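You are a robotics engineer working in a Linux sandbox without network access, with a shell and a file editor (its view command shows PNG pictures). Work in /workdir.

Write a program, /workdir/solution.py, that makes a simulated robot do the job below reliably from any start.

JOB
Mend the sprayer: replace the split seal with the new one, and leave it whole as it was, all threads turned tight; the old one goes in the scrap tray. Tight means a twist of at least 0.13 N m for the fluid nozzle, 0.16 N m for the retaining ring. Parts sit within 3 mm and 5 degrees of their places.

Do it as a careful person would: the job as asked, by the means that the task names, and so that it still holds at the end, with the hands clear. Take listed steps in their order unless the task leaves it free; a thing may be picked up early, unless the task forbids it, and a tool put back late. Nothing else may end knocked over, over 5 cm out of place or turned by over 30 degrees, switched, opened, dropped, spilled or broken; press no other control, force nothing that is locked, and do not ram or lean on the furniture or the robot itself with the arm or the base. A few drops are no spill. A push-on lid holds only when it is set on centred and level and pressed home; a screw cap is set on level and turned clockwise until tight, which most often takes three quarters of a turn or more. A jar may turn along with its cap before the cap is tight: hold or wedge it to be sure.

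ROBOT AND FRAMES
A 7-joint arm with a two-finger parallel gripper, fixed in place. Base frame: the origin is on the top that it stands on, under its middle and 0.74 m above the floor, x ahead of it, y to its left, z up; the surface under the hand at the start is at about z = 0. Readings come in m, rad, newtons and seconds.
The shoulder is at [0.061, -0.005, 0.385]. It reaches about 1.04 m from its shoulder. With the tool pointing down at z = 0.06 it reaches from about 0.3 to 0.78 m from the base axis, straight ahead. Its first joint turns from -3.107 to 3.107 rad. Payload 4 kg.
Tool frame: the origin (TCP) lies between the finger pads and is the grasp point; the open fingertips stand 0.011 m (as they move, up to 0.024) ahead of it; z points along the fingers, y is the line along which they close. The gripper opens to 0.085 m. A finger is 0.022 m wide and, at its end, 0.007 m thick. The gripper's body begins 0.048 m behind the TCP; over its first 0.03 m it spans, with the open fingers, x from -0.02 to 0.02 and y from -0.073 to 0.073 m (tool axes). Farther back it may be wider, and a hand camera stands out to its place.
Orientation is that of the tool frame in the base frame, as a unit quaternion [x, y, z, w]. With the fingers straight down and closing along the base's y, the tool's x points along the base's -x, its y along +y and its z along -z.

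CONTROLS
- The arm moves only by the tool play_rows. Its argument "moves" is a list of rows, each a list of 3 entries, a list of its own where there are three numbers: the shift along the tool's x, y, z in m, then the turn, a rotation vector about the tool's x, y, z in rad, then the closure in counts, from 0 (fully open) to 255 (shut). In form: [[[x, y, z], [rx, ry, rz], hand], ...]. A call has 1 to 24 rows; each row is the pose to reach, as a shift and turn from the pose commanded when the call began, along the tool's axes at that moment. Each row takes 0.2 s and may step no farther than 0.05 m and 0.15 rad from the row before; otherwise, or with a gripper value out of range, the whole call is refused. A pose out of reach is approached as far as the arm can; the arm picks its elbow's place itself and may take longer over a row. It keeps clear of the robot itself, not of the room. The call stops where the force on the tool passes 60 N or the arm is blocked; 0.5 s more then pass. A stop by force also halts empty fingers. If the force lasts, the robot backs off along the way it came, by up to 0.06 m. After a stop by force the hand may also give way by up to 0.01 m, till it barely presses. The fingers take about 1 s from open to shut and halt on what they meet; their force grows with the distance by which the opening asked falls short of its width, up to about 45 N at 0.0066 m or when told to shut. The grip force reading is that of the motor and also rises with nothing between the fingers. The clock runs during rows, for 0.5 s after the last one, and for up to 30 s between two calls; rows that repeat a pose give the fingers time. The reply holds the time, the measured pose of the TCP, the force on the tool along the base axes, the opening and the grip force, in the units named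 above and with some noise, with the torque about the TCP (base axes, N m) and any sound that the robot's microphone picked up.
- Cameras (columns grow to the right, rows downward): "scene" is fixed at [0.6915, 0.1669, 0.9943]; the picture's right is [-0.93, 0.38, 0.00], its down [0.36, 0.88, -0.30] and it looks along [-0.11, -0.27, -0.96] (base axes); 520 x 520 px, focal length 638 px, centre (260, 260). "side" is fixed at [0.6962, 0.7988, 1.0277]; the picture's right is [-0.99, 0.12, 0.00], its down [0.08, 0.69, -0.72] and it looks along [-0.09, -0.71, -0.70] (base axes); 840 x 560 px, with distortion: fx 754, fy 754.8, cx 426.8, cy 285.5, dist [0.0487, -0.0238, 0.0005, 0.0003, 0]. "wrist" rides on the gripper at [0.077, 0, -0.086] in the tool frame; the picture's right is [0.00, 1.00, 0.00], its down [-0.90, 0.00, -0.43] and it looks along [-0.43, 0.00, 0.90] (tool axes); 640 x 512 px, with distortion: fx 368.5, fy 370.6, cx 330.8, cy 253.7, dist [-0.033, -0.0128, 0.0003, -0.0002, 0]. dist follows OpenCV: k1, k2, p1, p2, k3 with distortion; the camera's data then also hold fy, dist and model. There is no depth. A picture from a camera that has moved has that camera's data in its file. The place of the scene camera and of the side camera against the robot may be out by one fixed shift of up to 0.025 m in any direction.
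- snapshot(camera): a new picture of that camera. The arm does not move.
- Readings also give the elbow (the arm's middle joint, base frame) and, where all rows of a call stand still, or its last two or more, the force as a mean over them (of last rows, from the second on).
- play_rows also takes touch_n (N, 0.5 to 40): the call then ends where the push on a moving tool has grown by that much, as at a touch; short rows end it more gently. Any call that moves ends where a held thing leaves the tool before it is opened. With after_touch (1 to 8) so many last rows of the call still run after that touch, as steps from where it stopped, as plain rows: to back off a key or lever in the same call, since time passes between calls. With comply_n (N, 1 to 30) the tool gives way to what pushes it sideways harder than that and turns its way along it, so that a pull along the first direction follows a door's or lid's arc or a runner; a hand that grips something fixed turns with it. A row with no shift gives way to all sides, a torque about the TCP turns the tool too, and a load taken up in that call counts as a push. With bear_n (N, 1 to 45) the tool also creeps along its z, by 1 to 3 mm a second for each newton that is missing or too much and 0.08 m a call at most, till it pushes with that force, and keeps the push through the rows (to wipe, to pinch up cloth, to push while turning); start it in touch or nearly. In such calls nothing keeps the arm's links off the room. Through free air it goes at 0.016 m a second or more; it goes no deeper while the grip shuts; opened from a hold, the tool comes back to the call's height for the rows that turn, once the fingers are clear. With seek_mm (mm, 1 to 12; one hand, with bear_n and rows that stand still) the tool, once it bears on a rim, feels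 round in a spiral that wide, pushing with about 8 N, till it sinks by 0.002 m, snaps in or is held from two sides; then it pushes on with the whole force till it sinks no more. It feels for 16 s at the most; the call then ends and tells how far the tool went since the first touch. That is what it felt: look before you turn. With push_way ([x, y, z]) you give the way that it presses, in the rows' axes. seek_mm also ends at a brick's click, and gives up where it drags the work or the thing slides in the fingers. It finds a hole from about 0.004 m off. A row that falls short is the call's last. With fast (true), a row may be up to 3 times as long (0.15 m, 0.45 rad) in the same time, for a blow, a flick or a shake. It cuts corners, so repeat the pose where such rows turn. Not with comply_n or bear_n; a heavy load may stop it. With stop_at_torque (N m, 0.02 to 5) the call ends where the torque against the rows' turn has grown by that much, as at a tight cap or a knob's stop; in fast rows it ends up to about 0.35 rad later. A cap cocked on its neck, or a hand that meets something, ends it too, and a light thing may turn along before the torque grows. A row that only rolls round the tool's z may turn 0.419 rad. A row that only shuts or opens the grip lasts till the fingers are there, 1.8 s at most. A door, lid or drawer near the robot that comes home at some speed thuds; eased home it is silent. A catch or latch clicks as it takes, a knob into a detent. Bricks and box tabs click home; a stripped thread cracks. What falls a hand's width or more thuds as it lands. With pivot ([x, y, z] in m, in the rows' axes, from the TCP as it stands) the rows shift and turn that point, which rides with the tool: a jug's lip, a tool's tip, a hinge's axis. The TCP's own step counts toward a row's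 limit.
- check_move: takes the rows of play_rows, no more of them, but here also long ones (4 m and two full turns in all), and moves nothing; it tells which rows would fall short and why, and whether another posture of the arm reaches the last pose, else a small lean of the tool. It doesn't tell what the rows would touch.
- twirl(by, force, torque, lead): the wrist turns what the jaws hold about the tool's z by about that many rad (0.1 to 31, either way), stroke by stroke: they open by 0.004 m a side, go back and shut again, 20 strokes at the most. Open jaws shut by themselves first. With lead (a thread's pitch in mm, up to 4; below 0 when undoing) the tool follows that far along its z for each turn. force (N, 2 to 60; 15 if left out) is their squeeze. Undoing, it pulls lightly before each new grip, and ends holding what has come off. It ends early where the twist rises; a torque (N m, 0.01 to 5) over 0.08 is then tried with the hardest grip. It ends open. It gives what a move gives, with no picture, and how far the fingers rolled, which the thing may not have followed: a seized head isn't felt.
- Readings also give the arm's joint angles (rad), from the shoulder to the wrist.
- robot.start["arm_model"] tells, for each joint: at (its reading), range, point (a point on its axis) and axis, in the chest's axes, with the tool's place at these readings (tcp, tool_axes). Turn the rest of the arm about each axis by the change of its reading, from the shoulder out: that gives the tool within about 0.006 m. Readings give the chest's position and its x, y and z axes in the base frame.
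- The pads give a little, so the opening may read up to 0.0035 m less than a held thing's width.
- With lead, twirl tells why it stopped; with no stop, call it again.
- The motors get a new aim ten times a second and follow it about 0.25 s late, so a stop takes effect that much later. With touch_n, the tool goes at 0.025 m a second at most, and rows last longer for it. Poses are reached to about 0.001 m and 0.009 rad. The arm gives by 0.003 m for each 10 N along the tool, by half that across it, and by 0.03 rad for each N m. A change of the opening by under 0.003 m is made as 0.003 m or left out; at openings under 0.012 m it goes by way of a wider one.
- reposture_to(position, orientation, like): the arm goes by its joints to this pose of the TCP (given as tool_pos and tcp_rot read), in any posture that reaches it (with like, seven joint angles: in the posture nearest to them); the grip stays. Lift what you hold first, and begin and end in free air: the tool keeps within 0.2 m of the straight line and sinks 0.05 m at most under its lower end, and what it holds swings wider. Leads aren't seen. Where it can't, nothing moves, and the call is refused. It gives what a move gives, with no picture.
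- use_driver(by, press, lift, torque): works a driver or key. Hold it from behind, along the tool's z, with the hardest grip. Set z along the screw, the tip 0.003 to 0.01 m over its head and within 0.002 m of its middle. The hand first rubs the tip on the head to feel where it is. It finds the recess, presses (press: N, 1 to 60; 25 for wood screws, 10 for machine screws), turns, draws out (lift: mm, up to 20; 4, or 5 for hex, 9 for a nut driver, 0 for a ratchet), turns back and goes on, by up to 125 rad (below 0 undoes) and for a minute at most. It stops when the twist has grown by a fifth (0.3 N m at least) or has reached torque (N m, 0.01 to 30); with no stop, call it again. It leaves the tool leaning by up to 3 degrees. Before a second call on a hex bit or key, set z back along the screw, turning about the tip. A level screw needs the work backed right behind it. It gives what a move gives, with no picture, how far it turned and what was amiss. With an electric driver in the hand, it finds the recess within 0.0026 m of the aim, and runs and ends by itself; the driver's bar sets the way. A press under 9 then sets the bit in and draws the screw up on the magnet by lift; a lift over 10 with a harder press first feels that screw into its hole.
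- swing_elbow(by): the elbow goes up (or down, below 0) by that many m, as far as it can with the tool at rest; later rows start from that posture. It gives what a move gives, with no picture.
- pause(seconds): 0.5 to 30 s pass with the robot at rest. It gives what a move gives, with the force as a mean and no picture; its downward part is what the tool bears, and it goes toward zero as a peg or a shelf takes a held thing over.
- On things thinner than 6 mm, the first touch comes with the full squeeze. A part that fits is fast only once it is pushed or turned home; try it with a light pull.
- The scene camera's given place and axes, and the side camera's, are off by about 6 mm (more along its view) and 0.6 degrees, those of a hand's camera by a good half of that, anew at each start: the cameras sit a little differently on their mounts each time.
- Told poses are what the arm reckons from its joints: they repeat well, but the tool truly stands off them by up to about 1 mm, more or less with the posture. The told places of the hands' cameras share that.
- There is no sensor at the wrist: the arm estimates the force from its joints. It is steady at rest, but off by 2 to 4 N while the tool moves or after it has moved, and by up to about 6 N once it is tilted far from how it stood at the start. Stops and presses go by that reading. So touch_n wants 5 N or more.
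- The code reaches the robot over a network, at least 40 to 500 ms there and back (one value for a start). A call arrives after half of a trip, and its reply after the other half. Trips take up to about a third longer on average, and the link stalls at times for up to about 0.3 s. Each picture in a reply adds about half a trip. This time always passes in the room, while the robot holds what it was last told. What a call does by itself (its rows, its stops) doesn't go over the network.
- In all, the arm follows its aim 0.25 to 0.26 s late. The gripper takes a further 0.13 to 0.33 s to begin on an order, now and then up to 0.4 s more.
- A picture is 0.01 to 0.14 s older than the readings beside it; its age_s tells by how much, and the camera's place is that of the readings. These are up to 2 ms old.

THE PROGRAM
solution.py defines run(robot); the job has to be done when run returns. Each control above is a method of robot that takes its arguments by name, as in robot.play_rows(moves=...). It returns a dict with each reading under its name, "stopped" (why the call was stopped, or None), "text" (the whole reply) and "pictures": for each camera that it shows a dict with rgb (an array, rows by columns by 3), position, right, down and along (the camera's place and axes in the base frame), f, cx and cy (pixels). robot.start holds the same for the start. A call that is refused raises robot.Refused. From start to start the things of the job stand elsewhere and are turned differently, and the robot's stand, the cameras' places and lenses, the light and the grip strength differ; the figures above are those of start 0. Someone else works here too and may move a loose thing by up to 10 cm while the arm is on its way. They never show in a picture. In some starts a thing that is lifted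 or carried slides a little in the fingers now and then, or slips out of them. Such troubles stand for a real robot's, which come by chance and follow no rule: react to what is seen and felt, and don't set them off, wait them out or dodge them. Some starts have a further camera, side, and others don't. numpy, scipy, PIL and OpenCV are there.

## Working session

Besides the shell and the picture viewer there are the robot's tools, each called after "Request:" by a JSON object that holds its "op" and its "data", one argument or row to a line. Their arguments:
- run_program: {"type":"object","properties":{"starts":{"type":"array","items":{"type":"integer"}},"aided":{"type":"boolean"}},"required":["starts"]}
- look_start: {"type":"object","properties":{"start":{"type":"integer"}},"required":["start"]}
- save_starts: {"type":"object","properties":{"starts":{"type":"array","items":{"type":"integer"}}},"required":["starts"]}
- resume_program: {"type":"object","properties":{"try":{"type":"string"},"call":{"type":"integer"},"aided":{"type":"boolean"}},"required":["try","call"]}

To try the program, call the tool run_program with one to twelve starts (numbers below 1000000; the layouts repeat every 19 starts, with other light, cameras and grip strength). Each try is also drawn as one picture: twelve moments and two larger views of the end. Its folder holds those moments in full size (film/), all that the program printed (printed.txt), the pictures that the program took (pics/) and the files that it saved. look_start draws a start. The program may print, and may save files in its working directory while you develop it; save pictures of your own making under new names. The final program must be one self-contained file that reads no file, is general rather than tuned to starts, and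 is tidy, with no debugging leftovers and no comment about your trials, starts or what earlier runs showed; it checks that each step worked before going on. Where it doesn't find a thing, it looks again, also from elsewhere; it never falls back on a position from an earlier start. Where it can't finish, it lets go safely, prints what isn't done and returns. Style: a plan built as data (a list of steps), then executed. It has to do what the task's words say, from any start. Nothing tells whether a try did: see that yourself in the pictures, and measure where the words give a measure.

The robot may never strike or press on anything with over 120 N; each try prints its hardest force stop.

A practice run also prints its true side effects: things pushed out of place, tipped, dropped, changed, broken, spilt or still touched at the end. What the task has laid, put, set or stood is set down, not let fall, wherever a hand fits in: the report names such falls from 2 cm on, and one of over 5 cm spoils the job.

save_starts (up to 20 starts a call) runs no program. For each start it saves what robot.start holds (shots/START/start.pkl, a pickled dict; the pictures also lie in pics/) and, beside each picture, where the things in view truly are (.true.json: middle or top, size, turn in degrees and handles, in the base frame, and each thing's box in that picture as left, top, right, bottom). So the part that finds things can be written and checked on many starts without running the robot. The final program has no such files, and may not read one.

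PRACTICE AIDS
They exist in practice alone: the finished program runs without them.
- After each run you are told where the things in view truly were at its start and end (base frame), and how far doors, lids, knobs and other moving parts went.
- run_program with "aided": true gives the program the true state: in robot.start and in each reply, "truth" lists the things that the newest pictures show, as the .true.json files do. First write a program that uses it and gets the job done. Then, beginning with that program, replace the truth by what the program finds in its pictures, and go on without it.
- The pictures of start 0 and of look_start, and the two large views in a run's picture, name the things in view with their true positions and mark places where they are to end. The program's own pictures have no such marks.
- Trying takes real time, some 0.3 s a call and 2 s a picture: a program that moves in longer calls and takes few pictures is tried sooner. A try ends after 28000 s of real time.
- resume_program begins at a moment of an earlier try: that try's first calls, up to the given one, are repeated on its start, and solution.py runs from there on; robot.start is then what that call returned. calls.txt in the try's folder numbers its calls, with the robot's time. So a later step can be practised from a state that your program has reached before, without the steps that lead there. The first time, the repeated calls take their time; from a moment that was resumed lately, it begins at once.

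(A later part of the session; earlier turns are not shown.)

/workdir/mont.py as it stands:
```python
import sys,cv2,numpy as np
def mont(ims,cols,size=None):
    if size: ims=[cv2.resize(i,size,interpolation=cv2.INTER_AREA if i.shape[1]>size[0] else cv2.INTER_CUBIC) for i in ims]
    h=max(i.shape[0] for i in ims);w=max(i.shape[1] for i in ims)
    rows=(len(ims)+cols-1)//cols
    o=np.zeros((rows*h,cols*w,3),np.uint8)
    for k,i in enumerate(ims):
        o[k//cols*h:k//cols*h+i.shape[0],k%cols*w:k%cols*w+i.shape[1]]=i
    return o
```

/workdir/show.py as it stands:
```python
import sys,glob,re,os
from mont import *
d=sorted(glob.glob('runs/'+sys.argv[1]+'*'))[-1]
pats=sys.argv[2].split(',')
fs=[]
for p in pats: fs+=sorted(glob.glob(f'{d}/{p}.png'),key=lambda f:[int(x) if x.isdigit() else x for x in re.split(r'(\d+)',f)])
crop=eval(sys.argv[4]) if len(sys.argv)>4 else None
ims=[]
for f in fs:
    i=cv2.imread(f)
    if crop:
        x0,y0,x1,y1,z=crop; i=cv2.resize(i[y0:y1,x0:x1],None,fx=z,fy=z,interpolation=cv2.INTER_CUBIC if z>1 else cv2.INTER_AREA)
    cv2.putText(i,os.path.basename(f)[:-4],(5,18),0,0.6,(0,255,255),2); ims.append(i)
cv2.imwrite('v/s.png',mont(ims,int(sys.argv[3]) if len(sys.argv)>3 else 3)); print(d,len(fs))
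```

```bash
cd /workdir; cat runs/008*/calls.txt | tail -2;  cut -c1-190 runs/008*/printed.txt | grep -v 'new seal' | sed 's/ q \[[^]]*\]//; s/ j \[[^]]*\]*//' | head -70; python3 show.py 008 'k*,p*' 4 '(140,150,540,512,1.2)'
```

```text
51 184.2 s play_rows
52 184.4 s snapshot
go t 147.4 p [0.6005, 0.042, 0.2033] F [-1.0, 2.2, 0.3] T [-0.48, -0.18, -0.08] w 0.0449 g 31.9 stop Non
go t 149.1 p [0.5979, 0.0469, 0.0887] F [-2.9, 0.3, 3.5] T [-0.14, -0.12, -0.24] w 0.0439 g 28.7 stop s
go t 151.2 p [0.6008, 0.0505, 0.0884] F [-1.8, 1.3, 0.9] T [-0.25, -0.12, -0.2] w 0.0439 g 28.9 stop stopp
   | joints allow a turn about the tool's z of: [6.109, 0.0] | stops so far: 1, the hardest at 73 N | stopped in row 5: the force on the tool changed by as much as was asked; the commanded p
   T air baffle [0.583, 0.018, 0.11] [0.032, 0.032, 0.009] 135.0 0 [0.106, 0.115]
   T air cap [0.583, 0.017, 0.13] [0.033, 0.033, 0.031] 135.0 0 [0.115, 0.146]
   T fluid nozzle [0.583, 0.018, 0.126] [0.019, 0.019, 0.022] 135.0 0 [0.115, 0.136]
   T retaining ring [0.602, 0.052, 0.073] [0.045, 0.045, 0.033] 138.0 92 [0.041, 0.105]
   T split seal [0.583, 0.018, 0.102] [0.031, 0.031, 0.008] 135.0 0 [0.098, 0.106]
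go t 152.7 p [0.6008, 0.0504, 0.0883] F [-1.0, 0.5, -0.1] T [-0.31, -0.12, -0.17] w 0.0653 g 0.1 stop None
go t 153.9 p [0.6243, 0.0804, 0.0854] F [-0.6, -0.8, -1.6] T [-0.14, -0.13, -0.13] w 0.0653 g 0.0 stop N
   T air cap [0.583, 0.017, 0.13] [0.033, 0.033, 0.031] 135.0 0 [0.115, 0.146]
   T fluid nozzle [0.583, 0.018, 0.126] [0.019, 0.019, 0.022] 135.0 0 [0.115, 0.136]
   T retaining ring [0.688, 0.064, 0.017] [0.045, 0.045, 0.033] 49.0 0 [0.0, 0.033]
go t 155.9 p [0.6232, 0.0786, 0.1744] F [1.7, 0.0, -0.5] T [-0.14, 0.19, -0.21] w 0.0653 g 0.2 stop None
go t 157.3 p [0.6233, 0.0786, 0.1746] F [1.7, 0.0, -0.4] T [-0.15, 0.17, -0.2] w 0.0851 g 0.0 stop None
   T air cap [0.583, 0.017, 0.13] [0.033, 0.033, 0.031] 135.0 0 [0.115, 0.146]
   T fluid nozzle [0.583, 0.018, 0.126] [0.019, 0.019, 0.022] 135.0 0 [0.115, 0.136]
   T retaining ring [0.688, 0.064, 0.017] [0.045, 0.045, 0.033] 49.0 0 [0.0, 0.033]
go t 159.0 p [0.6229, 0.0782, 0.127] F [0.7, -2.2, 0.0] T [0.04, 0.22, -0.13] w 0.0505 g 0.0 stop None
go t 161.3 p [0.6229, 0.0784, 0.127] F [0.7, -2.3, 0.0] T [0.05, 0.23, -0.13] w 0.0264 g 0.0 stop None
go t 163.6 p [0.6237, 0.0783, 0.1846] F [0.2, 0.6, -0.3] T [-0.45, 0.15, -0.12] w 0.0264 g 0.2 stop None
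   T air cap [0.583, 0.017, 0.13] [0.033, 0.033, 0.031] 135.0 0 [0.115, 0.146]
   T fluid nozzle [0.583, 0.018, 0.126] [0.019, 0.019, 0.022] 135.0 0 [0.115, 0.136]
   T retaining ring [0.688, 0.064, 0.017] [0.045, 0.045, 0.033] 49.0 0 [0.0, 0.033]
go t 164.8 p [0.6237, 0.0782, 0.1847] F [0.2, 0.6, -0.4] T [-0.44, 0.15, -0.12] w 0.0264 g 0.1 stop None
go t 166.7 p [0.6228, 0.0712, 0.0522] F [-21.0, -9.4, 54.7] T [-2.05, 0.82, -0.99] w 0.0264 g 0.1 stop N
go t 168.2 p [0.623, 0.0707, 0.0519] F [0.3, -1.0, 3.0] T [-0.31, 0.56, -0.39] w 0.0264 g 0.0 stop sto
   | joints allow a turn about the tool's z of: [6.109, 0.0] | stops so far: 2, the hardest at 73 N | stopped in row 3: the force on the tool passed its limit at 64 N (the readings are from 
   T air baffle [0.583, 0.018, 0.11] [0.032, 0.032, 0.009] 135.0 0 [0.106, 0.115]
   T air cap [0.583, 0.018, 0.13] [0.033, 0.033, 0.031] 135.0 0 [0.115, 0.146]
   T fluid nozzle [0.583, 0.018, 0.126] [0.019, 0.019, 0.022] 135.0 0 [0.115, 0.136]
   T retaining ring [0.688, 0.064, 0.017] [0.045, 0.045, 0.033] 49.0 0 [0.0, 0.033]
go t 170.3 p [0.6232, 0.0708, 0.0522] F [0.6, -1.9, -0.8] T [0.02, 0.23, -0.34] w 0.0505 g 0.1 stop No
go t 171.9 p [0.6187, 0.2002, 0.0825] F [-0.9, -0.9, -0.8] T [0.1, -0.04, -0.23] w 0.0505 g 0.0 stop N
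   T air cap [0.583, 0.018, 0.13] [0.033, 0.033, 0.031] 135.0 0 [0.115, 0.146]
   T retaining ring [0.688, 0.064, 0.017] [0.045, 0.045, 0.033] 49.0 0 [0.0, 0.033]
go t 173.6 p [0.6172, 0.197, 0.2025] F [-0.9, 0.5, 0.0] T [-0.35, -0.24, -0.13] w 0.0505 g 0.0 stop Non
go t 174.7 p [0.6157, 0.1851, 0.2012] F [-0.4, -0.9, -1.1] T [-0.01, 0.06, -0.3] w 0.0851 g 0.1 stop Non
   T air cap [0.583, 0.018, 0.13] [0.033, 0.033, 0.031] 135.0 0 [0.115, 0.146]
   T retaining ring [0.688, 0.064, 0.017] [0.045, 0.045, 0.033] 49.0 0 [0.0, 0.033]
go t 176.9 p [0.6144, 0.1819, 0.1529] F [1.1, -2.1, -1.7] T [0.0, 0.18, -0.28] w 0.0403 g 0.1 stop Non
go t 179.0 p [0.6144, 0.1819, 0.1529] F [1.1, -2.0, -1.7] T [-0.01, 0.19, -0.28] w 0.0145 g 0.0 stop N
tw t 182.2 p [0.6144, 0.1819, 0.1529] F [1.1, -2.0, -1.6] T [0.0, 0.18, -0.27] w 0.0 g 36.5 stop the j
   | mean force: [1.05, -1.99, -1.6] | stops so far: 2, the hardest at 73 N | fingers rolled: 0.0 | strokes: 0 | stopped: the jaws are shut, and hold nothing
go t 184.2 p [0.6149, 0.1817, 0.2024] F [-0.6, -0.9, -0.6] T [-0.09, -0.22, -0.2] w 0.0139 g 0.0 stop No
   T air cap [0.583, 0.018, 0.13] [0.033, 0.033, 0.031] 135.0 0 [0.115, 0.146]
   T retaining ring [0.688, 0.064, 0.017] [0.045, 0.045, 0.033] 49.0 0 [0.0, 0.033]
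runs/008_start4 12
```

View /workdir/v/s.png

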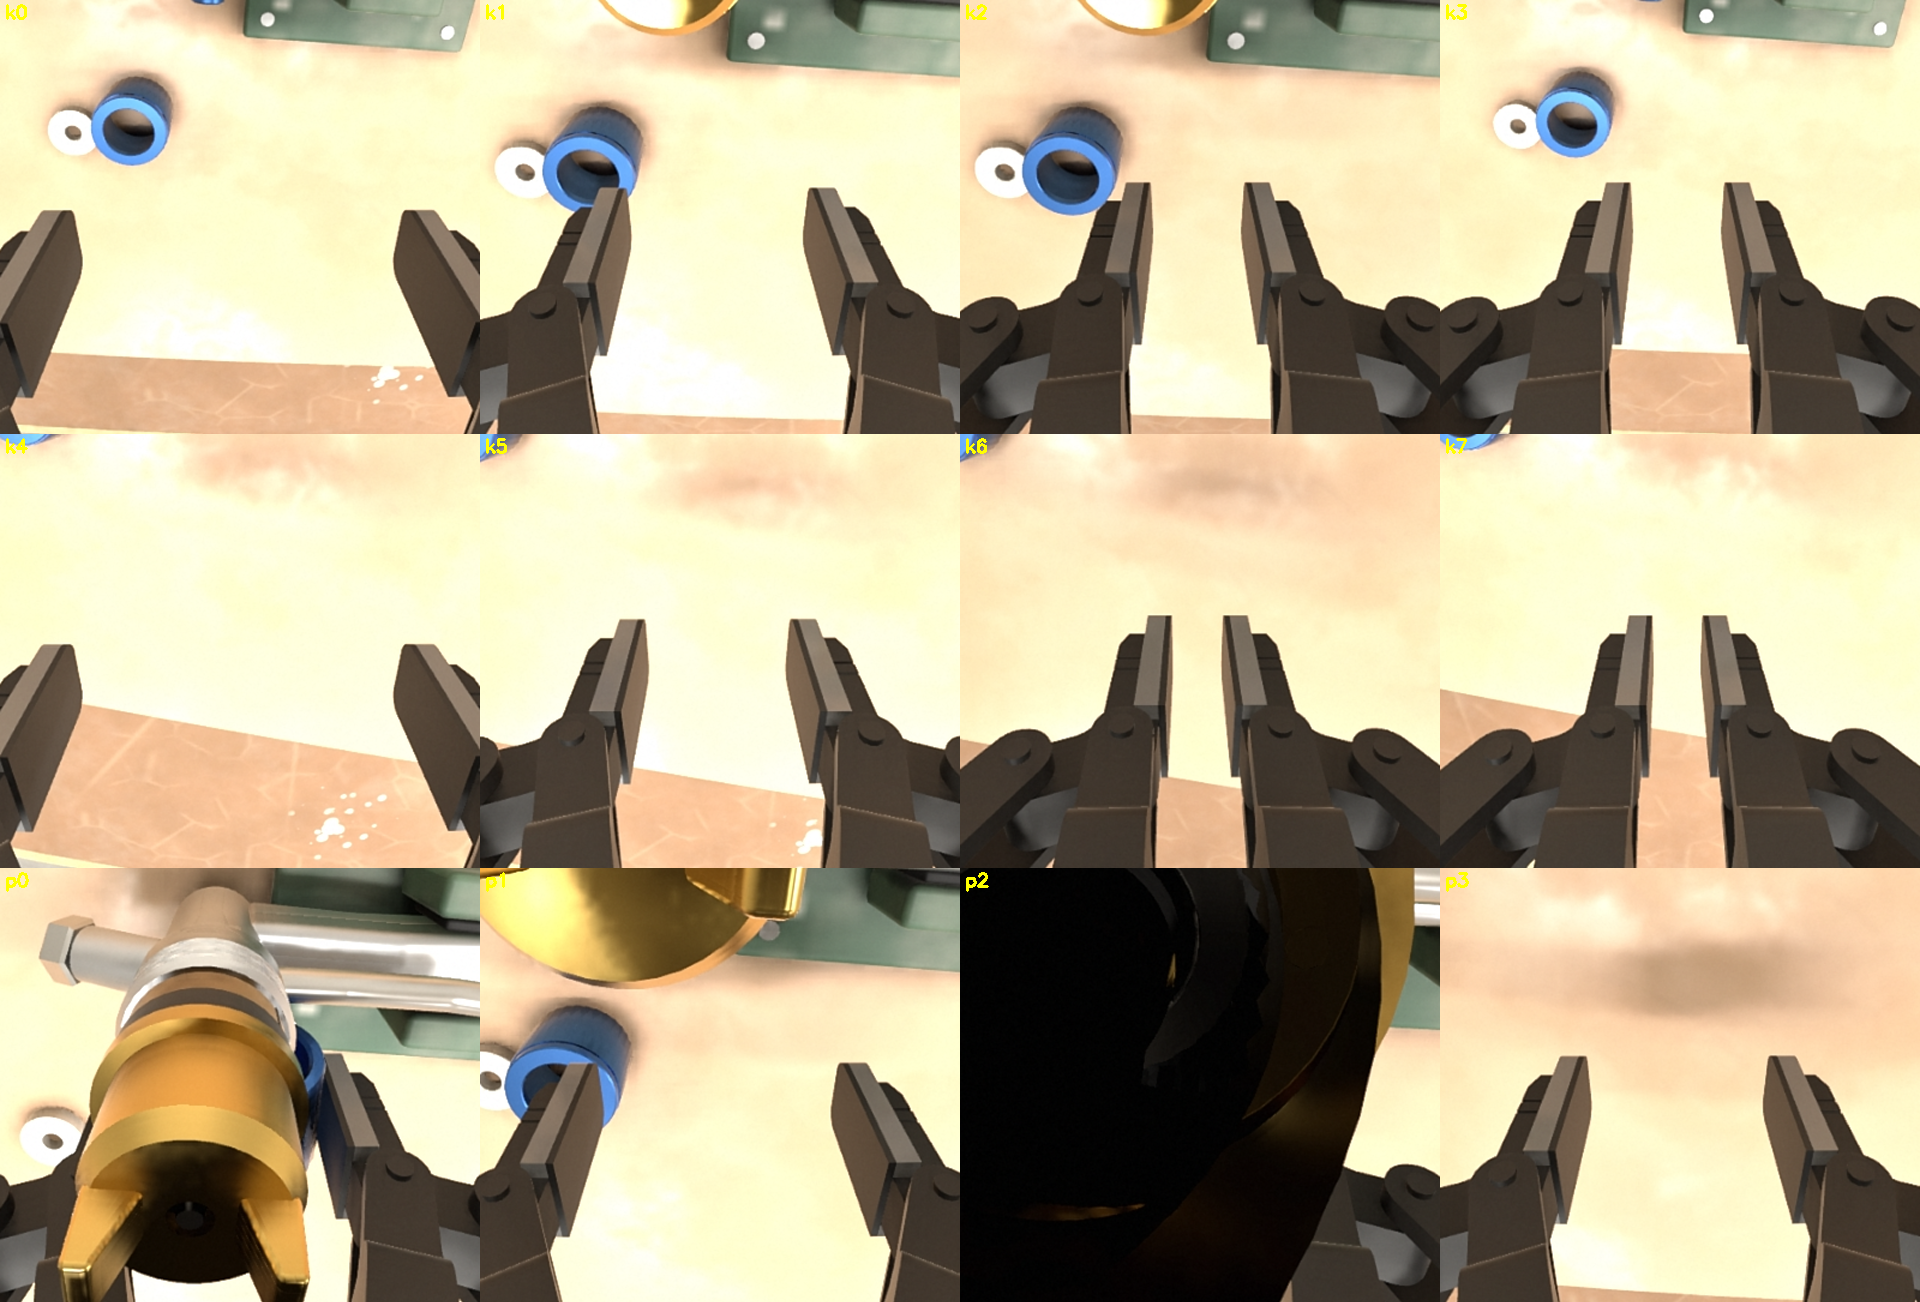

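```bash
cd /workdir; cat > base.py <<'E'
import numpy as np, cv2, pickle
from scipy.spatial.transform import Rotation as Rot
np.set_printoptions(suppress=True,precision=4,linewidth=200)
HUB=np.array([0.06,0.0])
def wrap(a): return (a+np.pi)%(2*np.pi)-np.pi
def azim(p): return np.arctan2(p[1]-HUB[1],p[0]-HUB[0])
def down(h): return Rot.from_euler('z', h) * Rot.from_quat([1, 0, 0, 0])
Z=lambda z:np.array([0,0,z])
def cnt(w): return int(round(np.clip((0.0853-w)/0.085*255,0,255)))
class Arm:
    def __init__(s, robot):
        s.r = robot; s.last = robot.start; s.hand = 0; s.n = 0; s.quiet=False
    @property
    def p(s): return np.array(s.last['tool_pos'])
    @property
    def R(s): return Rot.from_quat(s.last['tcp_rot'])
    @property
    def h(s):
        x=s.R.apply([1,0,0]); g=azim(s.p)+s.last['joint angles'][6]
        return g+wrap(np.arctan2(x[1],x[0])-g)
    def note(s, rep, tag=''):
        s.last = rep
        z=s.R.apply([0,0,1])
        if not s.quiet or rep['stopped']: print(tag, rep['clock'], rep['tool_pos'], 'h%.3f'%s.h, z[:2].round(3), 'F', rep['ft_force'], 'Tz', rep['torque'][2], 'w', rep['width'], 'g', rep['grasp_force'], 'j', rep['joint angles'][2::4], (rep['stopped'] or '')[:90])
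        return rep
    def go(s, p=None, h=None, hand=None, step=0.04, hold=0, **kw):
        p = s.p if p is None else np.array(p, float); h = s.h if h is None else h
        if hand is not None: s.hand = hand
        while True:
            p0,R0,h0=s.p,s.R,s.h
            lean=(R0*down(h0).inv()).as_rotvec()
            n = max(1, int(np.ceil(max(np.linalg.norm(p-p0) / step, abs(h-h0) / 0.135))))
            m = min(n, 22 - hold)
            rows=[]
            for k in range(1,m+1):
                f=k/n
                R=Rot.from_rotvec(lean*(1-f))*down(h0+(h-h0)*f)
                rows.append([R0.inv().apply((p-p0)*f).tolist(),(R0.inv()*R).as_rotvec().tolist(),int(s.hand)])
            if m == n: rows += [rows[-1]] * hold
            rep = s.note(s.r.play_rows(moves=rows, **kw), 'go')
            if rep['stopped']:
                if not kw: raise RuntimeError('stopped')
                return rep
            if m == n:
                if not kw and np.linalg.norm(s.p-p)>0.006: raise RuntimeError('short')
                return rep
    def grip(s,c,rows=1):
        s.hand=c
        return s.note(s.r.play_rows(moves=[[[0,0,0],[0,0,0],int(c)]]*rows),'grip')
    def snap(s, name, cam='wrist'):
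        rep = s.r.snapshot(camera=cam)
        pic = rep['pictures'][cam]
        cv2.imwrite(f'{name}.png', pic['rgb'][..., ::-1])
        pickle.dump((rep,s.last), open(f'{name}.pkl', 'wb'))
        return rep
def brief(rep):
    skip=('clock','tool_pos','tcp_rot','ft_force','torque:','width','grasp_force','joint angles','elbow','chest','mean','joints')
    print('   |', ' | '.join(l for l in rep['text'].split('\n') if not l.startswith(skip)))
def truth(rep, *names):
    for t in rep.get('truth',[]):
        if t['name'] in names: print('   T', t['name'], t['centre'], t['size'], t['yaw'], t['tilt'], t['foot_top_z'])
E
cat > ex4.py <<'E'
def run(robot):
    A=Arm(robot)
    g=np.array([0.548, 0.053,0]); az=azim(g)
    A.note(robot.reposture_to(position=list(g+[0,0,0.3]),orientation=list(down(az).as_quat()),like=[az,0.6,0,1.3,0,1.24,0]),'rep')
    spots=[np.array([x,y,0]) for x,y in ((0.68,0.16),(0.62,0.2),(0.56,0.24),(0.5,0.28))]
    def place(s,z,w,name):
        A.quiet=True
        A.go(g+Z(0.2),az);A.go(s+Z(0.2),az); A.go(s+Z(z+0.01)); A.snap(f'p{A.n}');A.n+=1
        A.quiet=False
        rep=A.go(s+Z(z-0.006),step=0.002,touch_n=6); truth(rep,name)
        A.quiet=True
        A.grip(cnt(w+0.02)); A.go(s+Z(0.07)); truth(A.snap(f'p{A.n}'),name);A.n+=1
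        A.go(s+Z(0.2)); A.go(g+Z(0.2))
        A.go(g+Z(0.17),az,hand=0,hold=1);A.snap(f'p{A.n}');A.n+=1
        A.quiet=False
    def undo(name,lead,force):
        for k in range(5):
            rep=A.note(robot.twirl(by=-12,force=force,lead=lead),'tw'); brief(rep); truth(rep,name)
            if rep['stopped']: break
        A.hand=255
    A.go(g+Z(0.19),az); A.go(g+Z(0.122),az,hand=cnt(0.06)); A.go(g+Z(0.122),az); A.grip(255)
    undo('retaining ring',-1.5,30)
    A.go(A.p+Z(0.07),step=0.01)
    place(spots[0],0.034,0.045,'retaining ring')
    A.go(g+Z(0.142),hand=cnt(0.05),hold=1); A.go(g+Z(0.142),az); A.snap('k1')
    A.grip(255); A.snap('k2')
    A.go(g+Z(0.19),step=0.01); truth(A.snap('k3'),'air cap','fluid nozzle','air baffle')
    place(spots[1],0.027,0.03,'air cap')
    A.go(g+Z(0.141),hand=cnt(0.04),hold=1); A.go(g+Z(0.141),az); A.snap('k5')
    A.grip(255); A.snap('k6')
    undo('fluid nozzle',-1,30)
    A.go(A.p+Z(0.04),step=0.01); truth(A.snap('k7'),'fluid nozzle')
    place(spots[2],0.026,0.02,'fluid nozzle')
    A.go(g+Z(0.132),hand=cnt(0.05),hold=1); A.go(g+Z(0.132),az); A.snap('k8')
    A.grip(255); A.snap('k9')
    A.go(g+Z(0.17),step=0.005); truth(A.snap('k10'),'air baffle','split seal')
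    place(spots[3],0.026,0.032,'air baffle')
    A.go(g+Z(0.124),hand=cnt(0.05),hold=1); A.go(g+Z(0.124),az); A.snap('k11')
    A.grip(cnt(0.028)); A.snap('k12')
    A.go(g+Z(0.17),step=0.005); truth(A.snap('k13'),'air baffle','split seal')
E
cat base.py ex4.py > solution.py
```

```text
(no output)
```

Request:
{"op": "run_program", "data": {
  "starts": [18],
  "aided": true
}}

```text
start 18: the program ran to its end; ended at 344 s after 88 calls; force stops 0; side effects: gun seal worn is still touched; picture: runs/009_start18/film.png
truly, at the start (base frame, m): new seal middle [0.706, 0.008, 0.004], turned 3.0 degrees; air cap middle [0.548, 0.053, 0.13], turned 135.0 degrees; retaining ring middle [0.548, 0.053, 0.107], turned 135.0 degrees; gun scrap top [0.185, 0.292, 0.004], turned 140.0 degrees; gun leaflet middle [0.388, -0.206, 0.133], turned 153.0 degrees
truly, at the end (base frame, m): new seal middle [0.706, 0.008, 0.004], turned 3.0 degrees; air baffle middle [0.5, 0.28, 0.005], turned 136.0 degrees; air cap middle [0.62, 0.2, 0.016], turned 135.0 degrees; fluid nozzle middle [0.56, 0.24, 0.011], turned -40.0 degrees; retaining ring middle [0.68, 0.16, 0.017], turned -48.0 degrees; split seal middle [0.549, 0.052, 0.148], turned 136.0 degrees; gun scrap top [0.185, 0.292, 0.004], turned 140.0 degrees; gun leaflet middle [0.388, -0.206, 0.133], turned 153.0 degrees
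.5] Tz -0.12 w 0.0188 g 52.3 j [-0.937, 2.908] it has come off its thread and is still held
   | fingers rolled: -7.33 | strokes: 3 | stopped: it has come off its thread and is still held
   T fluid nozzle [0.548, 0.054, 0.136] [0.019, 0.019, 0.022] 168.0 1 [0.125, 0.146]
go 282.7 [0.5478, 0.0539, 0.1901] h3.734 [ 0.004 -0.001] F [-0.4, 0.8, -0.6] Tz -0.08 w 0.0188 g 51.7 j [-0.977, 2.937] 
   T fluid nozzle [0.548, 0.053, 0.176] [0.019, 0.019, 0.022] 168.0 1 [0.165, 0.187]
go 298.1 [0.5599, 0.24, 0.0254] h0.104 [-0.     0.004] F [0.0, 0.8, 1.2] Tz 0.08 w 0.0188 g 51.8 j [-0.028, -0.367] stopped in row 9: the force on the tool changed by as much as was asked; the commanded pos
   T fluid nozzle [0.56, 0.24, 0.011] [0.019, 0.019, 0.022] -40.0 1 [0.0, 0.022]
   T fluid nozzle [0.56, 0.24, 0.011] [0.019, 0.019, 0.022] -40.0 0 [0.0, 0.022]
go 309.4 [0.5476, 0.053, 0.1312] h0.112 [-0.006  0.002] F [0.2, -0.8, 0.9] Tz -0.09 w 0.0499 g 0.1 j [-0.045, -0.03] 
go 310.5 [0.5486, 0.053, 0.1327] h0.112 [0.004 0.002] F [0.1, -1.3, 0.4] Tz -0.12 w 0.0499 g 0.0 j [-0.044, -0.031] 
grip 313.0 [0.5486, 0.0529, 0.1325] h0.104 [0.006 0.002] F [0.2, -1.2, 1.1] Tz 0.0 w 0.0316 g 51.4 j [-0.042, -0.035] 
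go 316.1 [0.5481, 0.0533, 0.1701] h0.104 [-0.002  0.004] F [0.1, -0.8, -0.4] Tz -0.16 w 0.0316 g 51.8 j [-0.047, -0.031] 
   T air baffle [0.547, 0.053, 0.148] [0.032, 0.032, 0.009] 135.0 0 [0.143, 0.152]
   T split seal [0.548, 0.053, 0.102] [0.031, 0.031, 0.008] 135.0 0 [0.098, 0.106]
go 324.9 [0.5, 0.2802, 0.0264] h0.110 [ 0.    -0.002] F [-0.5, -0.3, 1.3] Tz -0.06 w 0.0316 g 52.1 j [-0.017, -0.48] stopped in row 8: the force on the tool changed by as much as was asked; the commanded pos
   T air baffle [0.5, 0.28, 0.005] [0.032, 0.032, 0.009] 136.0 0 [0.0, 0.009]
   T air baffle [0.5, 0.28, 0.005] [0.032, 0.032, 0.009] 136.0 0 [0.0, 0.009]
go 336.0 [0.548, 0.0535, 0.1243] h0.102 [-0.002  0.002] F [-0.8, -1.4, 0.4] Tz -0.08 w 0.0499 g 0.1 j [-0.033, -0.035] 
go 337.1 [0.5475, 0.0522, 0.1241] h0.110 [-0.     0.002] F [-1.0, -0.2, 0.3] Tz -0.11 w 0.0499 g 0.1 j [-0.035, -0.026] 
grip 339.6 [0.5474, 0.0527, 0.1242] h0.110 [-0.     0.002] F [-0.9, -0.1, 0.4] Tz -0.04 w 0.0304 g 18.2 j [-0.035, -0.028] 
go 343.1 [0.5483, 0.0523, 0.1695] h0.110 [-0.     0.002] F [-0.2, 0.2, 0.2] Tz -0.16 w 0.0304 g 18.1 j [-0.04, -0.023] 
   T air baffle [0.5, 0.28, 0.005] [0.032, 0.032, 0.009] 136.0 0 [0.0, 0.009]
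   T split seal [0.549, 0.052, 0.148] [0.031, 0.031, 0.008] 136.0 0 [0.144, 0.152]
```

```bash
cd /workdir; cat runs/009*/calls.txt | tail -1;  cut -c1-190 runs/009*/printed.txt | head -42; python3 show.py 009 'k*,p*' 6 '(190,200,470,480,1.14)'
```

```text
88 343.5 s snapshot
rep 7.6 [0.548, 0.0528, 0.2997] h0.110 [-0.004 -0.004] F [0.0, 0.0, 0.5] Tz -0.12 w 0.0853 g 0.0 j [-0.211, -0.101] 
go 9.1 [0.5486, 0.0539, 0.1903] h0.110 [-0.     0.006] F [-0.4, 0.8, 0.8] Tz -0.02 w 0.0853 g 0.0 j [-0.183, -0.124] 
go 10.9 [0.5478, 0.0531, 0.1224] h0.108 [ 0.006 -0.006] F [0.4, 1.0, 0.8] Tz -0.19 w 0.0603 g 0.0 j [-0.145, -0.15] 
go 12.0 [0.5479, 0.0529, 0.1215] h0.108 [-0.002  0.006] F [0.5, 0.2, 0.4] Tz 0.03 w 0.0603 g 0.1 j [-0.155, -0.14] 
grip 14.4 [0.548, 0.0534, 0.1216] h0.108 [-0.004  0.006] F [-1.5, 2.7, 1.6] Tz -0.09 w 0.0447 g 49.4 j [-0.155, -0.138] 
tw 85.6 [0.5482, 0.0536, 0.1258] h2.677 [-0.011 -0.002] F [0.1, -0.4, -0.2] Tz -0.14 w 0.0661 g 0.1 j [-0.703, 1.955] 
   | fingers rolled: -12.008 | strokes: 6
   T retaining ring [0.548, 0.053, 0.11] [0.045, 0.045, 0.033] 100.0 0 [0.093, 0.126]
tw 124.0 [0.5469, 0.0534, 0.1331] h3.730 [-0.003 -0.011] F [-0.3, 0.6, -0.2] Tz -0.33 w 0.0444 g 50.6 j [-0.908, 2.869] it has come off its thread and is still held
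   | fingers rolled: -7.33 | strokes: 3 | stopped: it has come off its thread and is still held
   T retaining ring [0.548, 0.053, 0.117] [0.045, 0.045, 0.033] 159.0 0 [0.1, 0.133]
go 126.5 [0.5469, 0.0535, 0.2033] h3.730 [-0.003 -0.003] F [-0.4, 0.9, 1.0] Tz -0.16 w 0.0444 g 50.0 j [-0.998, 2.95] 
go 141.0 [0.6801, 0.1599, 0.0334] h0.110 [0. 0.] F [-1.4, -0.2, 1.3] Tz -0.05 w 0.0444 g 50.1 j [-0.033, -0.162] stopped in row 9: the force on the tool changed by as much as was asked; the 
   T retaining ring [0.68, 0.16, 0.017] [0.045, 0.045, 0.033] -48.0 1 [0.0, 0.034]
   T retaining ring [0.68, 0.16, 0.017] [0.045, 0.045, 0.033] -48.0 0 [0.0, 0.033]
go 153.5 [0.5482, 0.0529, 0.1421] h0.112 [-0.004  0.004] F [0.5, 0.0, 1.3] Tz -0.17 w 0.0499 g 0.1 j [-0.052, -0.031] 
go 154.6 [0.548, 0.0528, 0.1419] h0.110 [ 0.002 -0.004] F [-0.5, 0.1, 0.0] Tz -0.17 w 0.0499 g 0.1 j [-0.044, -0.044] 
grip 157.2 [0.5483, 0.0532, 0.1426] h0.110 [ 0.004 -0.004] F [-0.8, 1.1, 1.5] Tz -0.09 w 0.0275 g 51.9 j [-0.045, -0.042] 
go 159.7 [0.5474, 0.0527, 0.1895] h0.112 [-0.002  0.006] F [-0.3, 0.2, -1.0] Tz -0.19 w 0.0275 g 51.3 j [-0.056, -0.026] 
   T air baffle [0.548, 0.053, 0.11] [0.032, 0.032, 0.009] 135.0 0 [0.106, 0.115]
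   T air cap [0.547, 0.052, 0.177] [0.033, 0.033, 0.031] 135.0 0 [0.162, 0.193]
   T fluid nozzle [0.548, 0.053, 0.126] [0.019, 0.019, 0.022] 135.0 0 [0.115, 0.136]
go 168.7 [0.6207, 0.2002, 0.0277] h0.110 [0. 0.] F [0.2, -0.9, 1.7] Tz -0.1 w 0.0275 g 51.7 j [-0.026, -0.253] stopped in row 9: the force on the tool changed by as much as was asked; the co
   T air cap [0.62, 0.2, 0.016] [0.033, 0.033, 0.031] 135.0 0 [0.0, 0.031]
   T air cap [0.62, 0.2, 0.016] [0.033, 0.033, 0.031] 135.0 0 [0.0, 0.031]
go 180.0 [0.5481, 0.0526, 0.1406] h0.102 [-0.006 -0.002] F [-0.4, -0.3, 1.0] Tz -0.17 w 0.04 g 0.0 j [-0.037, -0.038] 
go 181.2 [0.5481, 0.0536, 0.1406] h0.112 [ 0.002 -0.004] F [-1.2, 0.0, 1.2] Tz -0.02 w 0.04 g 0.0 j [-0.037, -0.037] 
grip 183.7 [0.5481, 0.0537, 0.1406] h0.112 [ 0.004 -0.004] F [-1.3, 0.6, 1.5] Tz 0.06 w 0.0188 g 51.4 j [-0.037, -0.037] 
tw 243.6 [0.5471, 0.0535, 0.1431] h2.682 [0.006 0.015] F [1.2, -0.2, 0.7] Tz -0.08 w 0.0284 g 0.1 j [-0.7, 2.0] 
   | fingers rolled: -12.008 | strokes: 5
   T fluid nozzle [0.548, 0.053, 0.129] [0.019, 0.019, 0.022] 106.0 0 [0.118, 0.139]
tw 280.8 [0.5474, 0.0537, 0.1503] h3.734 [0.001 0.017] F [0.8, 0.8, -0.5] Tz -0.12 w 0.0188 g 52.3 j [-0.937, 2.908] it has come off its thread and is still held
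   | fingers rolled: -7.33 | strokes: 3 | stopped: it has come off its thread and is still held
   T fluid nozzle [0.548, 0.054, 0.136] [0.019, 0.019, 0.022] 168.0 1 [0.125, 0.146]
go 282.7 [0.5478, 0.0539, 0.1901] h3.734 [ 0.004 -0.001] F [-0.4, 0.8, -0.6] Tz -0.08 w 0.0188 g 51.7 j [-0.977, 2.937] 
   T fluid nozzle [0.548, 0.053, 0.176] [0.019, 0.019, 0.022] 168.0 1 [0.165, 0.187]
go 298.1 [0.5599, 0.24, 0.0254] h0.104 [-0.     0.004] F [0.0, 0.8, 1.2] Tz 0.08 w 0.0188 g 51.8 j [-0.028, -0.367] stopped in row 9: the force on the tool changed by as much as was asked; t
   T fluid nozzle [0.56, 0.24, 0.011] [0.019, 0.019, 0.022] -40.0 1 [0.0, 0.022]
   T fluid nozzle [0.56, 0.24, 0.011] [0.019, 0.019, 0.022] -40.0 0 [0.0, 0.022]
go 309.4 [0.5476, 0.053, 0.1312] h0.112 [-0.006  0.002] F [0.2, -0.8, 0.9] Tz -0.09 w 0.0499 g 0.1 j [-0.045, -0.03] 
go 310.5 [0.5486, 0.053, 0.1327] h0.112 [0.004 0.002] F [0.1, -1.3, 0.4] Tz -0.12 w 0.0499 g 0.0 j [-0.044, -0.031] 
grip 313.0 [0.5486, 0.0529, 0.1325] h0.104 [0.006 0.002] F [0.2, -1.2, 1.1] Tz 0.0 w 0.0316 g 51.4 j [-0.042, -0.035] 
runs/009_start18 24
```

View /workdir/v/s.png

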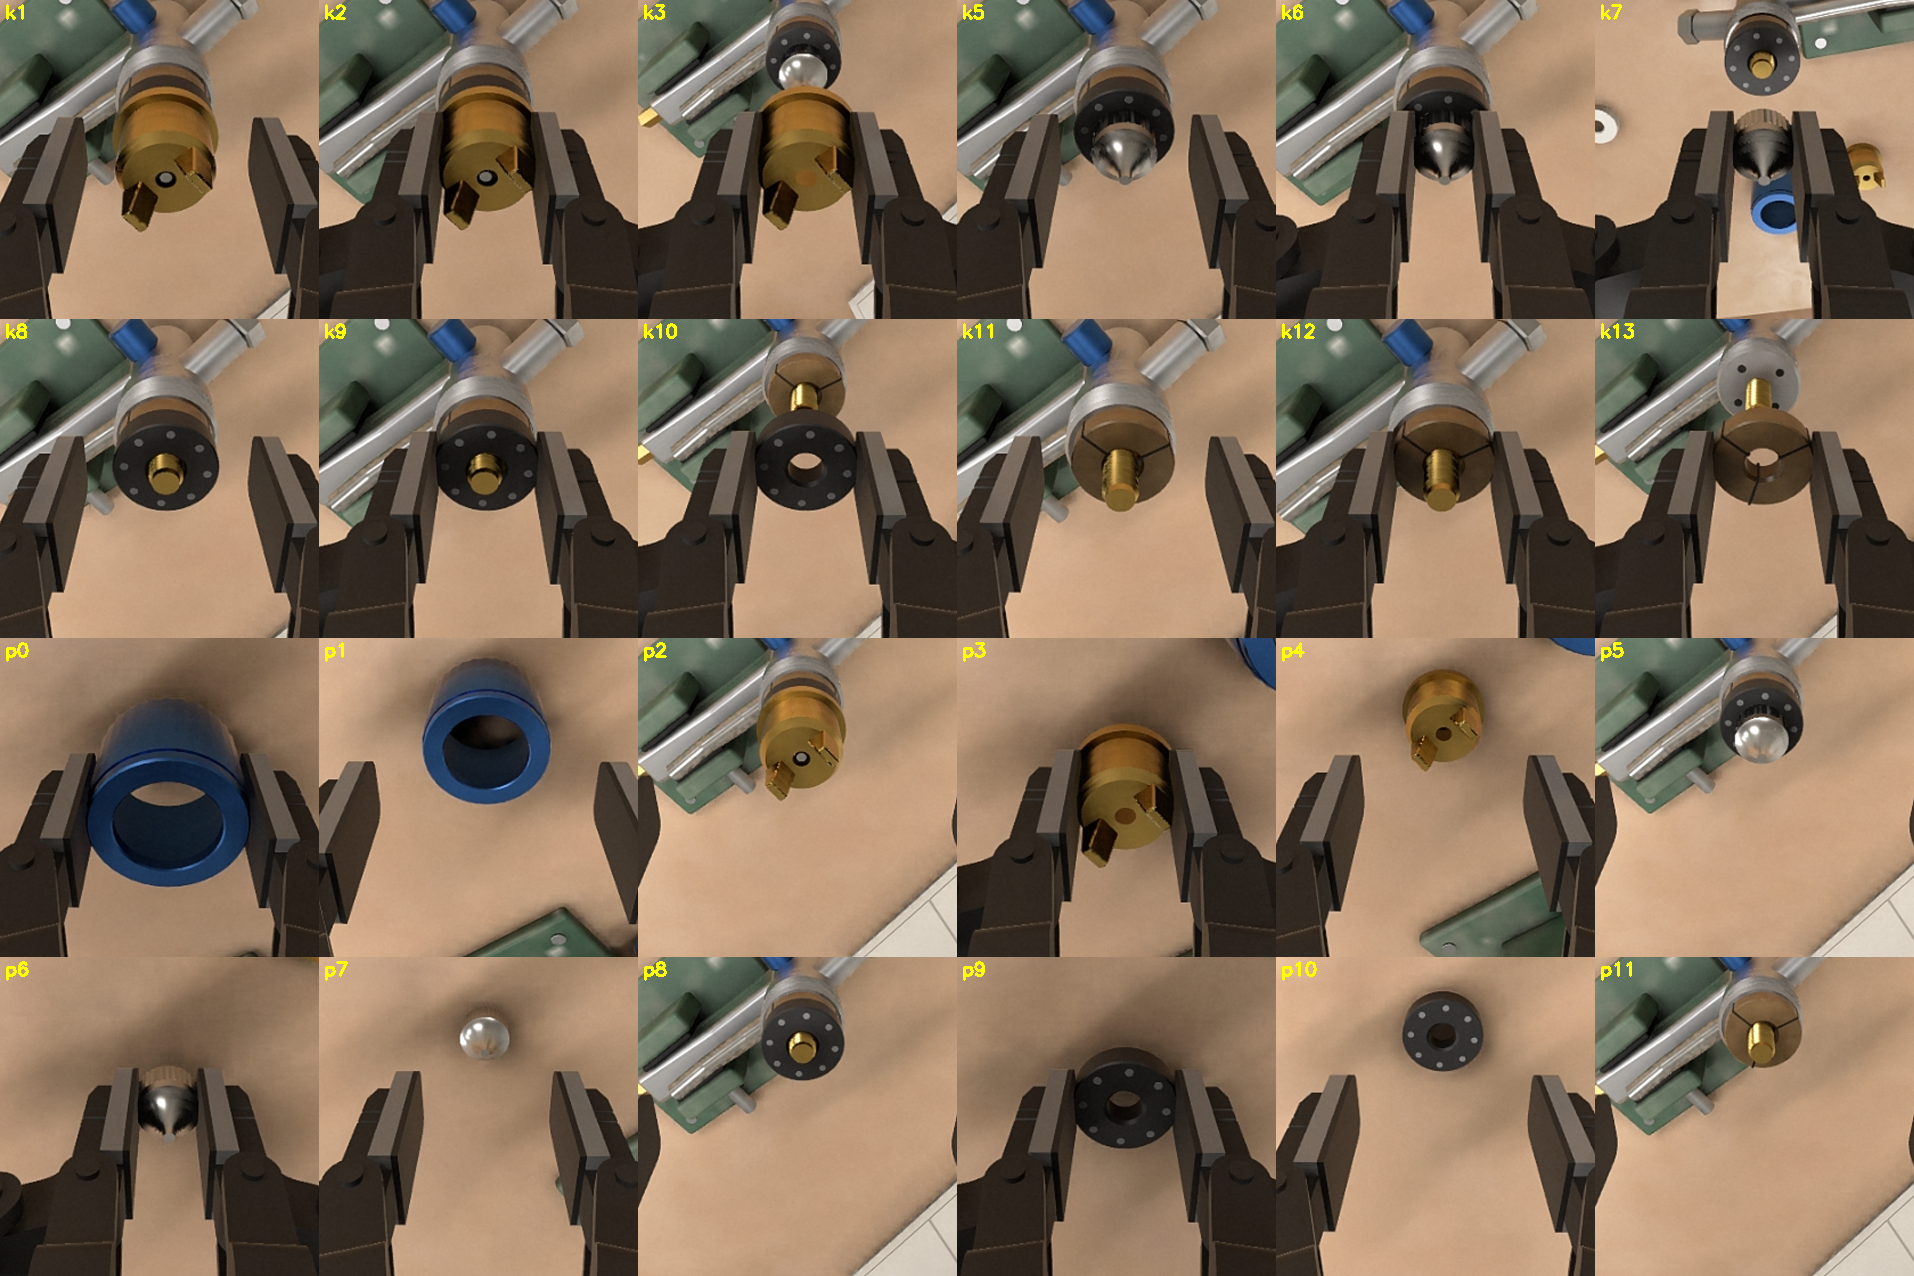

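```bash
cd /workdir; cat > ex5.py <<'E'
def run(robot):
    A=Arm(robot); A.hand=cnt(0.028)
    g=np.array([0.548, 0.053,0]); az=azim(g)
    spots=[np.array([x,y,0]) for x,y in ((0.68,0.16),(0.62,0.2),(0.56,0.24),(0.5,0.28))]
    A.quiet=True
    tray=np.array([0.185,0.292,0])
    A.go(g+Z(0.22)); A.go([0.4,0.25,0.22],0.6); A.go(tray+Z(0.2),1.1); A.snap('t0'); A.go(tray+Z(0.05)); A.snap('t1')
    truth(A.go(tray+Z(0.02),step=0.002,touch_n=6),'split seal'); A.grip(cnt(0.045)); A.go(tray+Z(0.2)); truth(A.snap('t2'),'split seal')
    A.go([0.4,0.25,0.22],0.6)
    def put(s,z,w,zg,name):
        A.quiet=True
        A.go(s+Z(0.2),az,hand=cnt(w+0.03)); A.go(s+Z(0.07),az); A.snap(f'p{A.n}');A.n+=1
        A.go(s+Z(z),az); A.go(s+Z(z),az); A.grip(255); A.go(s+Z(0.2)); A.go(g+Z(0.2),az)
        A.go(g+Z(zg+0.03 if w<0.04 else 0.185),az); A.go(g+Z(zg+0.03 if w<0.04 else 0.185),az); truth(A.snap(f'p{A.n}'),name);A.n+=1
        A.quiet=False
        for k in range(3):
            rep=A.go(g+Z(zg-0.005),az,step=0.002,touch_n=6); truth(rep,name)
            if rep['stopped']: break
        A.snap(f'p{A.n}');A.n+=1
    def leave(w):
        A.quiet=True
        A.grip(cnt(w+0.02)); A.go(g+Z(0.17)); truth(A.snap(f'p{A.n}'),'new seal','air baffle','fluid nozzle','air cap','retaining ring');A.n+=1; A.go(g+Z(0.2),az)
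    put(np.array([0.706,0.008,0]),0.0255,0.031,0.1235,'new seal'); leave(0.031)
    put(spots[3],0.026,0.032,0.132,'air baffle'); leave(0.032)
    put(spots[2],0.026,0.019,0.141,'fluid nozzle')
    for k in range(4):
        rep=A.note(robot.twirl(by=12,force=20,lead=1.25,torque=0.2),'tw'); brief(rep); truth(rep,'fluid nozzle')
        if rep['stopped']: break
E
cat base.py ex5.py > solution.py
```

```text
(no output)
```

Request:
{"op": "resume_program", "data": {
  "try": "runs/009_start18",
  "call": 88,
  "aided": true
}}

```text
start 18: the program ran to its end; ended at 528 s after 60 calls; force stops 0; side effects: none; picture: runs/010_start18/film.png
truly, at the start (base frame, m): new seal middle [0.706, 0.008, 0.004], turned 3.0 degrees; air cap middle [0.548, 0.053, 0.13], turned 135.0 degrees; retaining ring middle [0.548, 0.053, 0.107], turned 135.0 degrees; gun scrap top [0.185, 0.292, 0.004], turned 140.0 degrees; gun leaflet middle [0.388, -0.206, 0.133], turned 153.0 degrees
truly, at the end (base frame, m): new seal middle [0.548, 0.053, 0.102], turned 3.0 degrees; air baffle middle [0.548, 0.053, 0.11], turned 137.0 degrees; air cap middle [0.62, 0.2, 0.016], turned 135.0 degrees; fluid nozzle middle [0.548, 0.053, 0.126], turned -49.0 degrees; retaining ring middle [0.68, 0.16, 0.017], turned -48.0 degrees; split seal middle [0.186, 0.293, 0.008], turned -167.0 degrees; gun scrap top [0.185, 0.292, 0.004], turned 140.0 degrees; gun leaflet middle [0.388, -0.206, 0.133], turned 153.0 degrees
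 [0.548, 0.053, 0.133] [0.031, 0.031, 0.008] 3.0 0 [0.129, 0.137]
go 384.6 [0.5479, 0.0532, 0.1235] h0.110 [-0.002 -0.   ] F [0.6, 1.6, 0.5] Tz -0.07 w 0.0307 g 51.3 j [-0.038, -0.035] stopped in row 18: the force on the tool changed by as much as was asked; the commanded po
   T new seal [0.548, 0.053, 0.102] [0.031, 0.031, 0.008] 3.0 0 [0.098, 0.106]
   T new seal [0.548, 0.053, 0.102] [0.031, 0.031, 0.008] 3.0 0 [0.098, 0.106]
   T air baffle [0.5, 0.28, 0.005] [0.032, 0.032, 0.009] 136.0 0 [0.0, 0.009]
   T air cap [0.62, 0.2, 0.016] [0.033, 0.033, 0.031] 135.0 0 [0.0, 0.031]
   T fluid nozzle [0.56, 0.24, 0.011] [0.019, 0.019, 0.022] -40.0 0 [0.0, 0.022]
   T retaining ring [0.68, 0.16, 0.017] [0.045, 0.045, 0.033] -48.0 0 [0.0, 0.033]
   T air baffle [0.547, 0.053, 0.141] [0.032, 0.032, 0.009] 136.0 0 [0.136, 0.145]
go 411.3 [0.5484, 0.053, 0.1321] h0.114 [-0.004 -0.002] F [-0.2, 0.3, 0.4] Tz -0.06 w 0.0316 g 51.8 j [-0.028, -0.024] stopped in row 18: the force on the tool changed by as much as was asked; the commanded po
   T air baffle [0.548, 0.052, 0.111] [0.032, 0.032, 0.009] 136.0 0 [0.106, 0.115]
   T new seal [0.548, 0.053, 0.102] [0.031, 0.031, 0.008] 3.0 0 [0.098, 0.106]
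   T air baffle [0.548, 0.053, 0.111] [0.032, 0.032, 0.009] 137.0 0 [0.106, 0.115]
   T air cap [0.62, 0.2, 0.016] [0.033, 0.033, 0.031] 135.0 0 [0.0, 0.031]
   T fluid nozzle [0.56, 0.24, 0.011] [0.019, 0.019, 0.022] -40.0 0 [0.0, 0.022]
   T retaining ring [0.68, 0.16, 0.017] [0.045, 0.045, 0.033] -48.0 0 [0.0, 0.033]
   T fluid nozzle [0.547, 0.053, 0.156] [0.019, 0.019, 0.022] -40.0 0 [0.145, 0.167]
go 437.0 [0.5484, 0.0537, 0.1456] h0.106 [0. 0.] F [1.6, -0.8, -0.4] Tz 0.02 w 0.0188 g 51.9 j [-0.024, -0.024] stopped in row 16: the force on the tool changed by as much as was asked; the commanded po
   T fluid nozzle [0.548, 0.053, 0.13] [0.019, 0.019, 0.022] -40.0 0 [0.119, 0.141]
tw 486.5 [0.5476, 0.0535, 0.1428] h-2.467 [-0.002 -0.007] F [0.4, 0.7, 0.7] Tz -0.1 w 0.0284 g 0.0 j [0.66, -2.035] 
   | fingers rolled: 12.008 | strokes: 5
   T fluid nozzle [0.548, 0.053, 0.127] [0.019, 0.019, 0.022] -8.0 0 [0.117, 0.138]
tw 527.6 [0.5474, 0.0529, 0.1409] h-2.208 [-0.005 -0.012] F [0.2, 0.1, 0.2] Tz -0.02 w 0.0284 g 0.0 j [0.593, -1.827] the twist at the wrist rose to the torque asked for
   | fingers rolled: 6.667 | strokes: 4 | stopped: the twist at the wrist rose to the torque asked for
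   T fluid nozzle [0.548, 0.053, 0.126] [0.019, 0.019, 0.022] -49.0 0 [0.115, 0.136]
```

```bash
cd /workdir; cat runs/010*/calls.txt | tail -12;  cut -c1-190 runs/010*/printed.txt | head -12; python3 show.py 010 't*,p*' 6 '(190,200,470,480,1.14)'
```

```text
137 422.2 s play_rows
138 423.3 s play_rows
139 425.2 s play_rows
140 427.9 s play_rows
141 429.9 s play_rows
142 431.1 s play_rows
143 432.2 s play_rows
144 432.6 s snapshot
145 437.0 s play_rows
146 437.4 s snapshot
147 486.5 s twirl
148 527.6 s twirl
go 355.7 [0.1852, 0.2925, 0.0301] h1.103 [-0.003 -0.002] F [-0.1, 1.4, 1.5] Tz 0.03 w 0.0304 g 17.9 j [0.002, -0.468] stopped in row 12: the force on the tool changed by as much as was asked
   T split seal [0.186, 0.293, 0.008] [0.031, 0.031, 0.008] -167.0 0 [0.004, 0.012]
   T split seal [0.186, 0.293, 0.008] [0.031, 0.031, 0.008] -167.0 0 [0.004, 0.012]
   T new seal [0.548, 0.053, 0.133] [0.031, 0.031, 0.008] 3.0 0 [0.129, 0.137]
go 384.6 [0.5479, 0.0532, 0.1235] h0.110 [-0.002 -0.   ] F [0.6, 1.6, 0.5] Tz -0.07 w 0.0307 g 51.3 j [-0.038, -0.035] stopped in row 18: the force on the tool changed by as much as was aske
   T new seal [0.548, 0.053, 0.102] [0.031, 0.031, 0.008] 3.0 0 [0.098, 0.106]
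   T new seal [0.548, 0.053, 0.102] [0.031, 0.031, 0.008] 3.0 0 [0.098, 0.106]
   T air baffle [0.5, 0.28, 0.005] [0.032, 0.032, 0.009] 136.0 0 [0.0, 0.009]
   T air cap [0.62, 0.2, 0.016] [0.033, 0.033, 0.031] 135.0 0 [0.0, 0.031]
   T fluid nozzle [0.56, 0.24, 0.011] [0.019, 0.019, 0.022] -40.0 0 [0.0, 0.022]
   T retaining ring [0.68, 0.16, 0.017] [0.045, 0.045, 0.033] -48.0 0 [0.0, 0.033]
   T air baffle [0.547, 0.053, 0.141] [0.032, 0.032, 0.009] 136.0 0 [0.136, 0.145]
runs/010_start18 14
```

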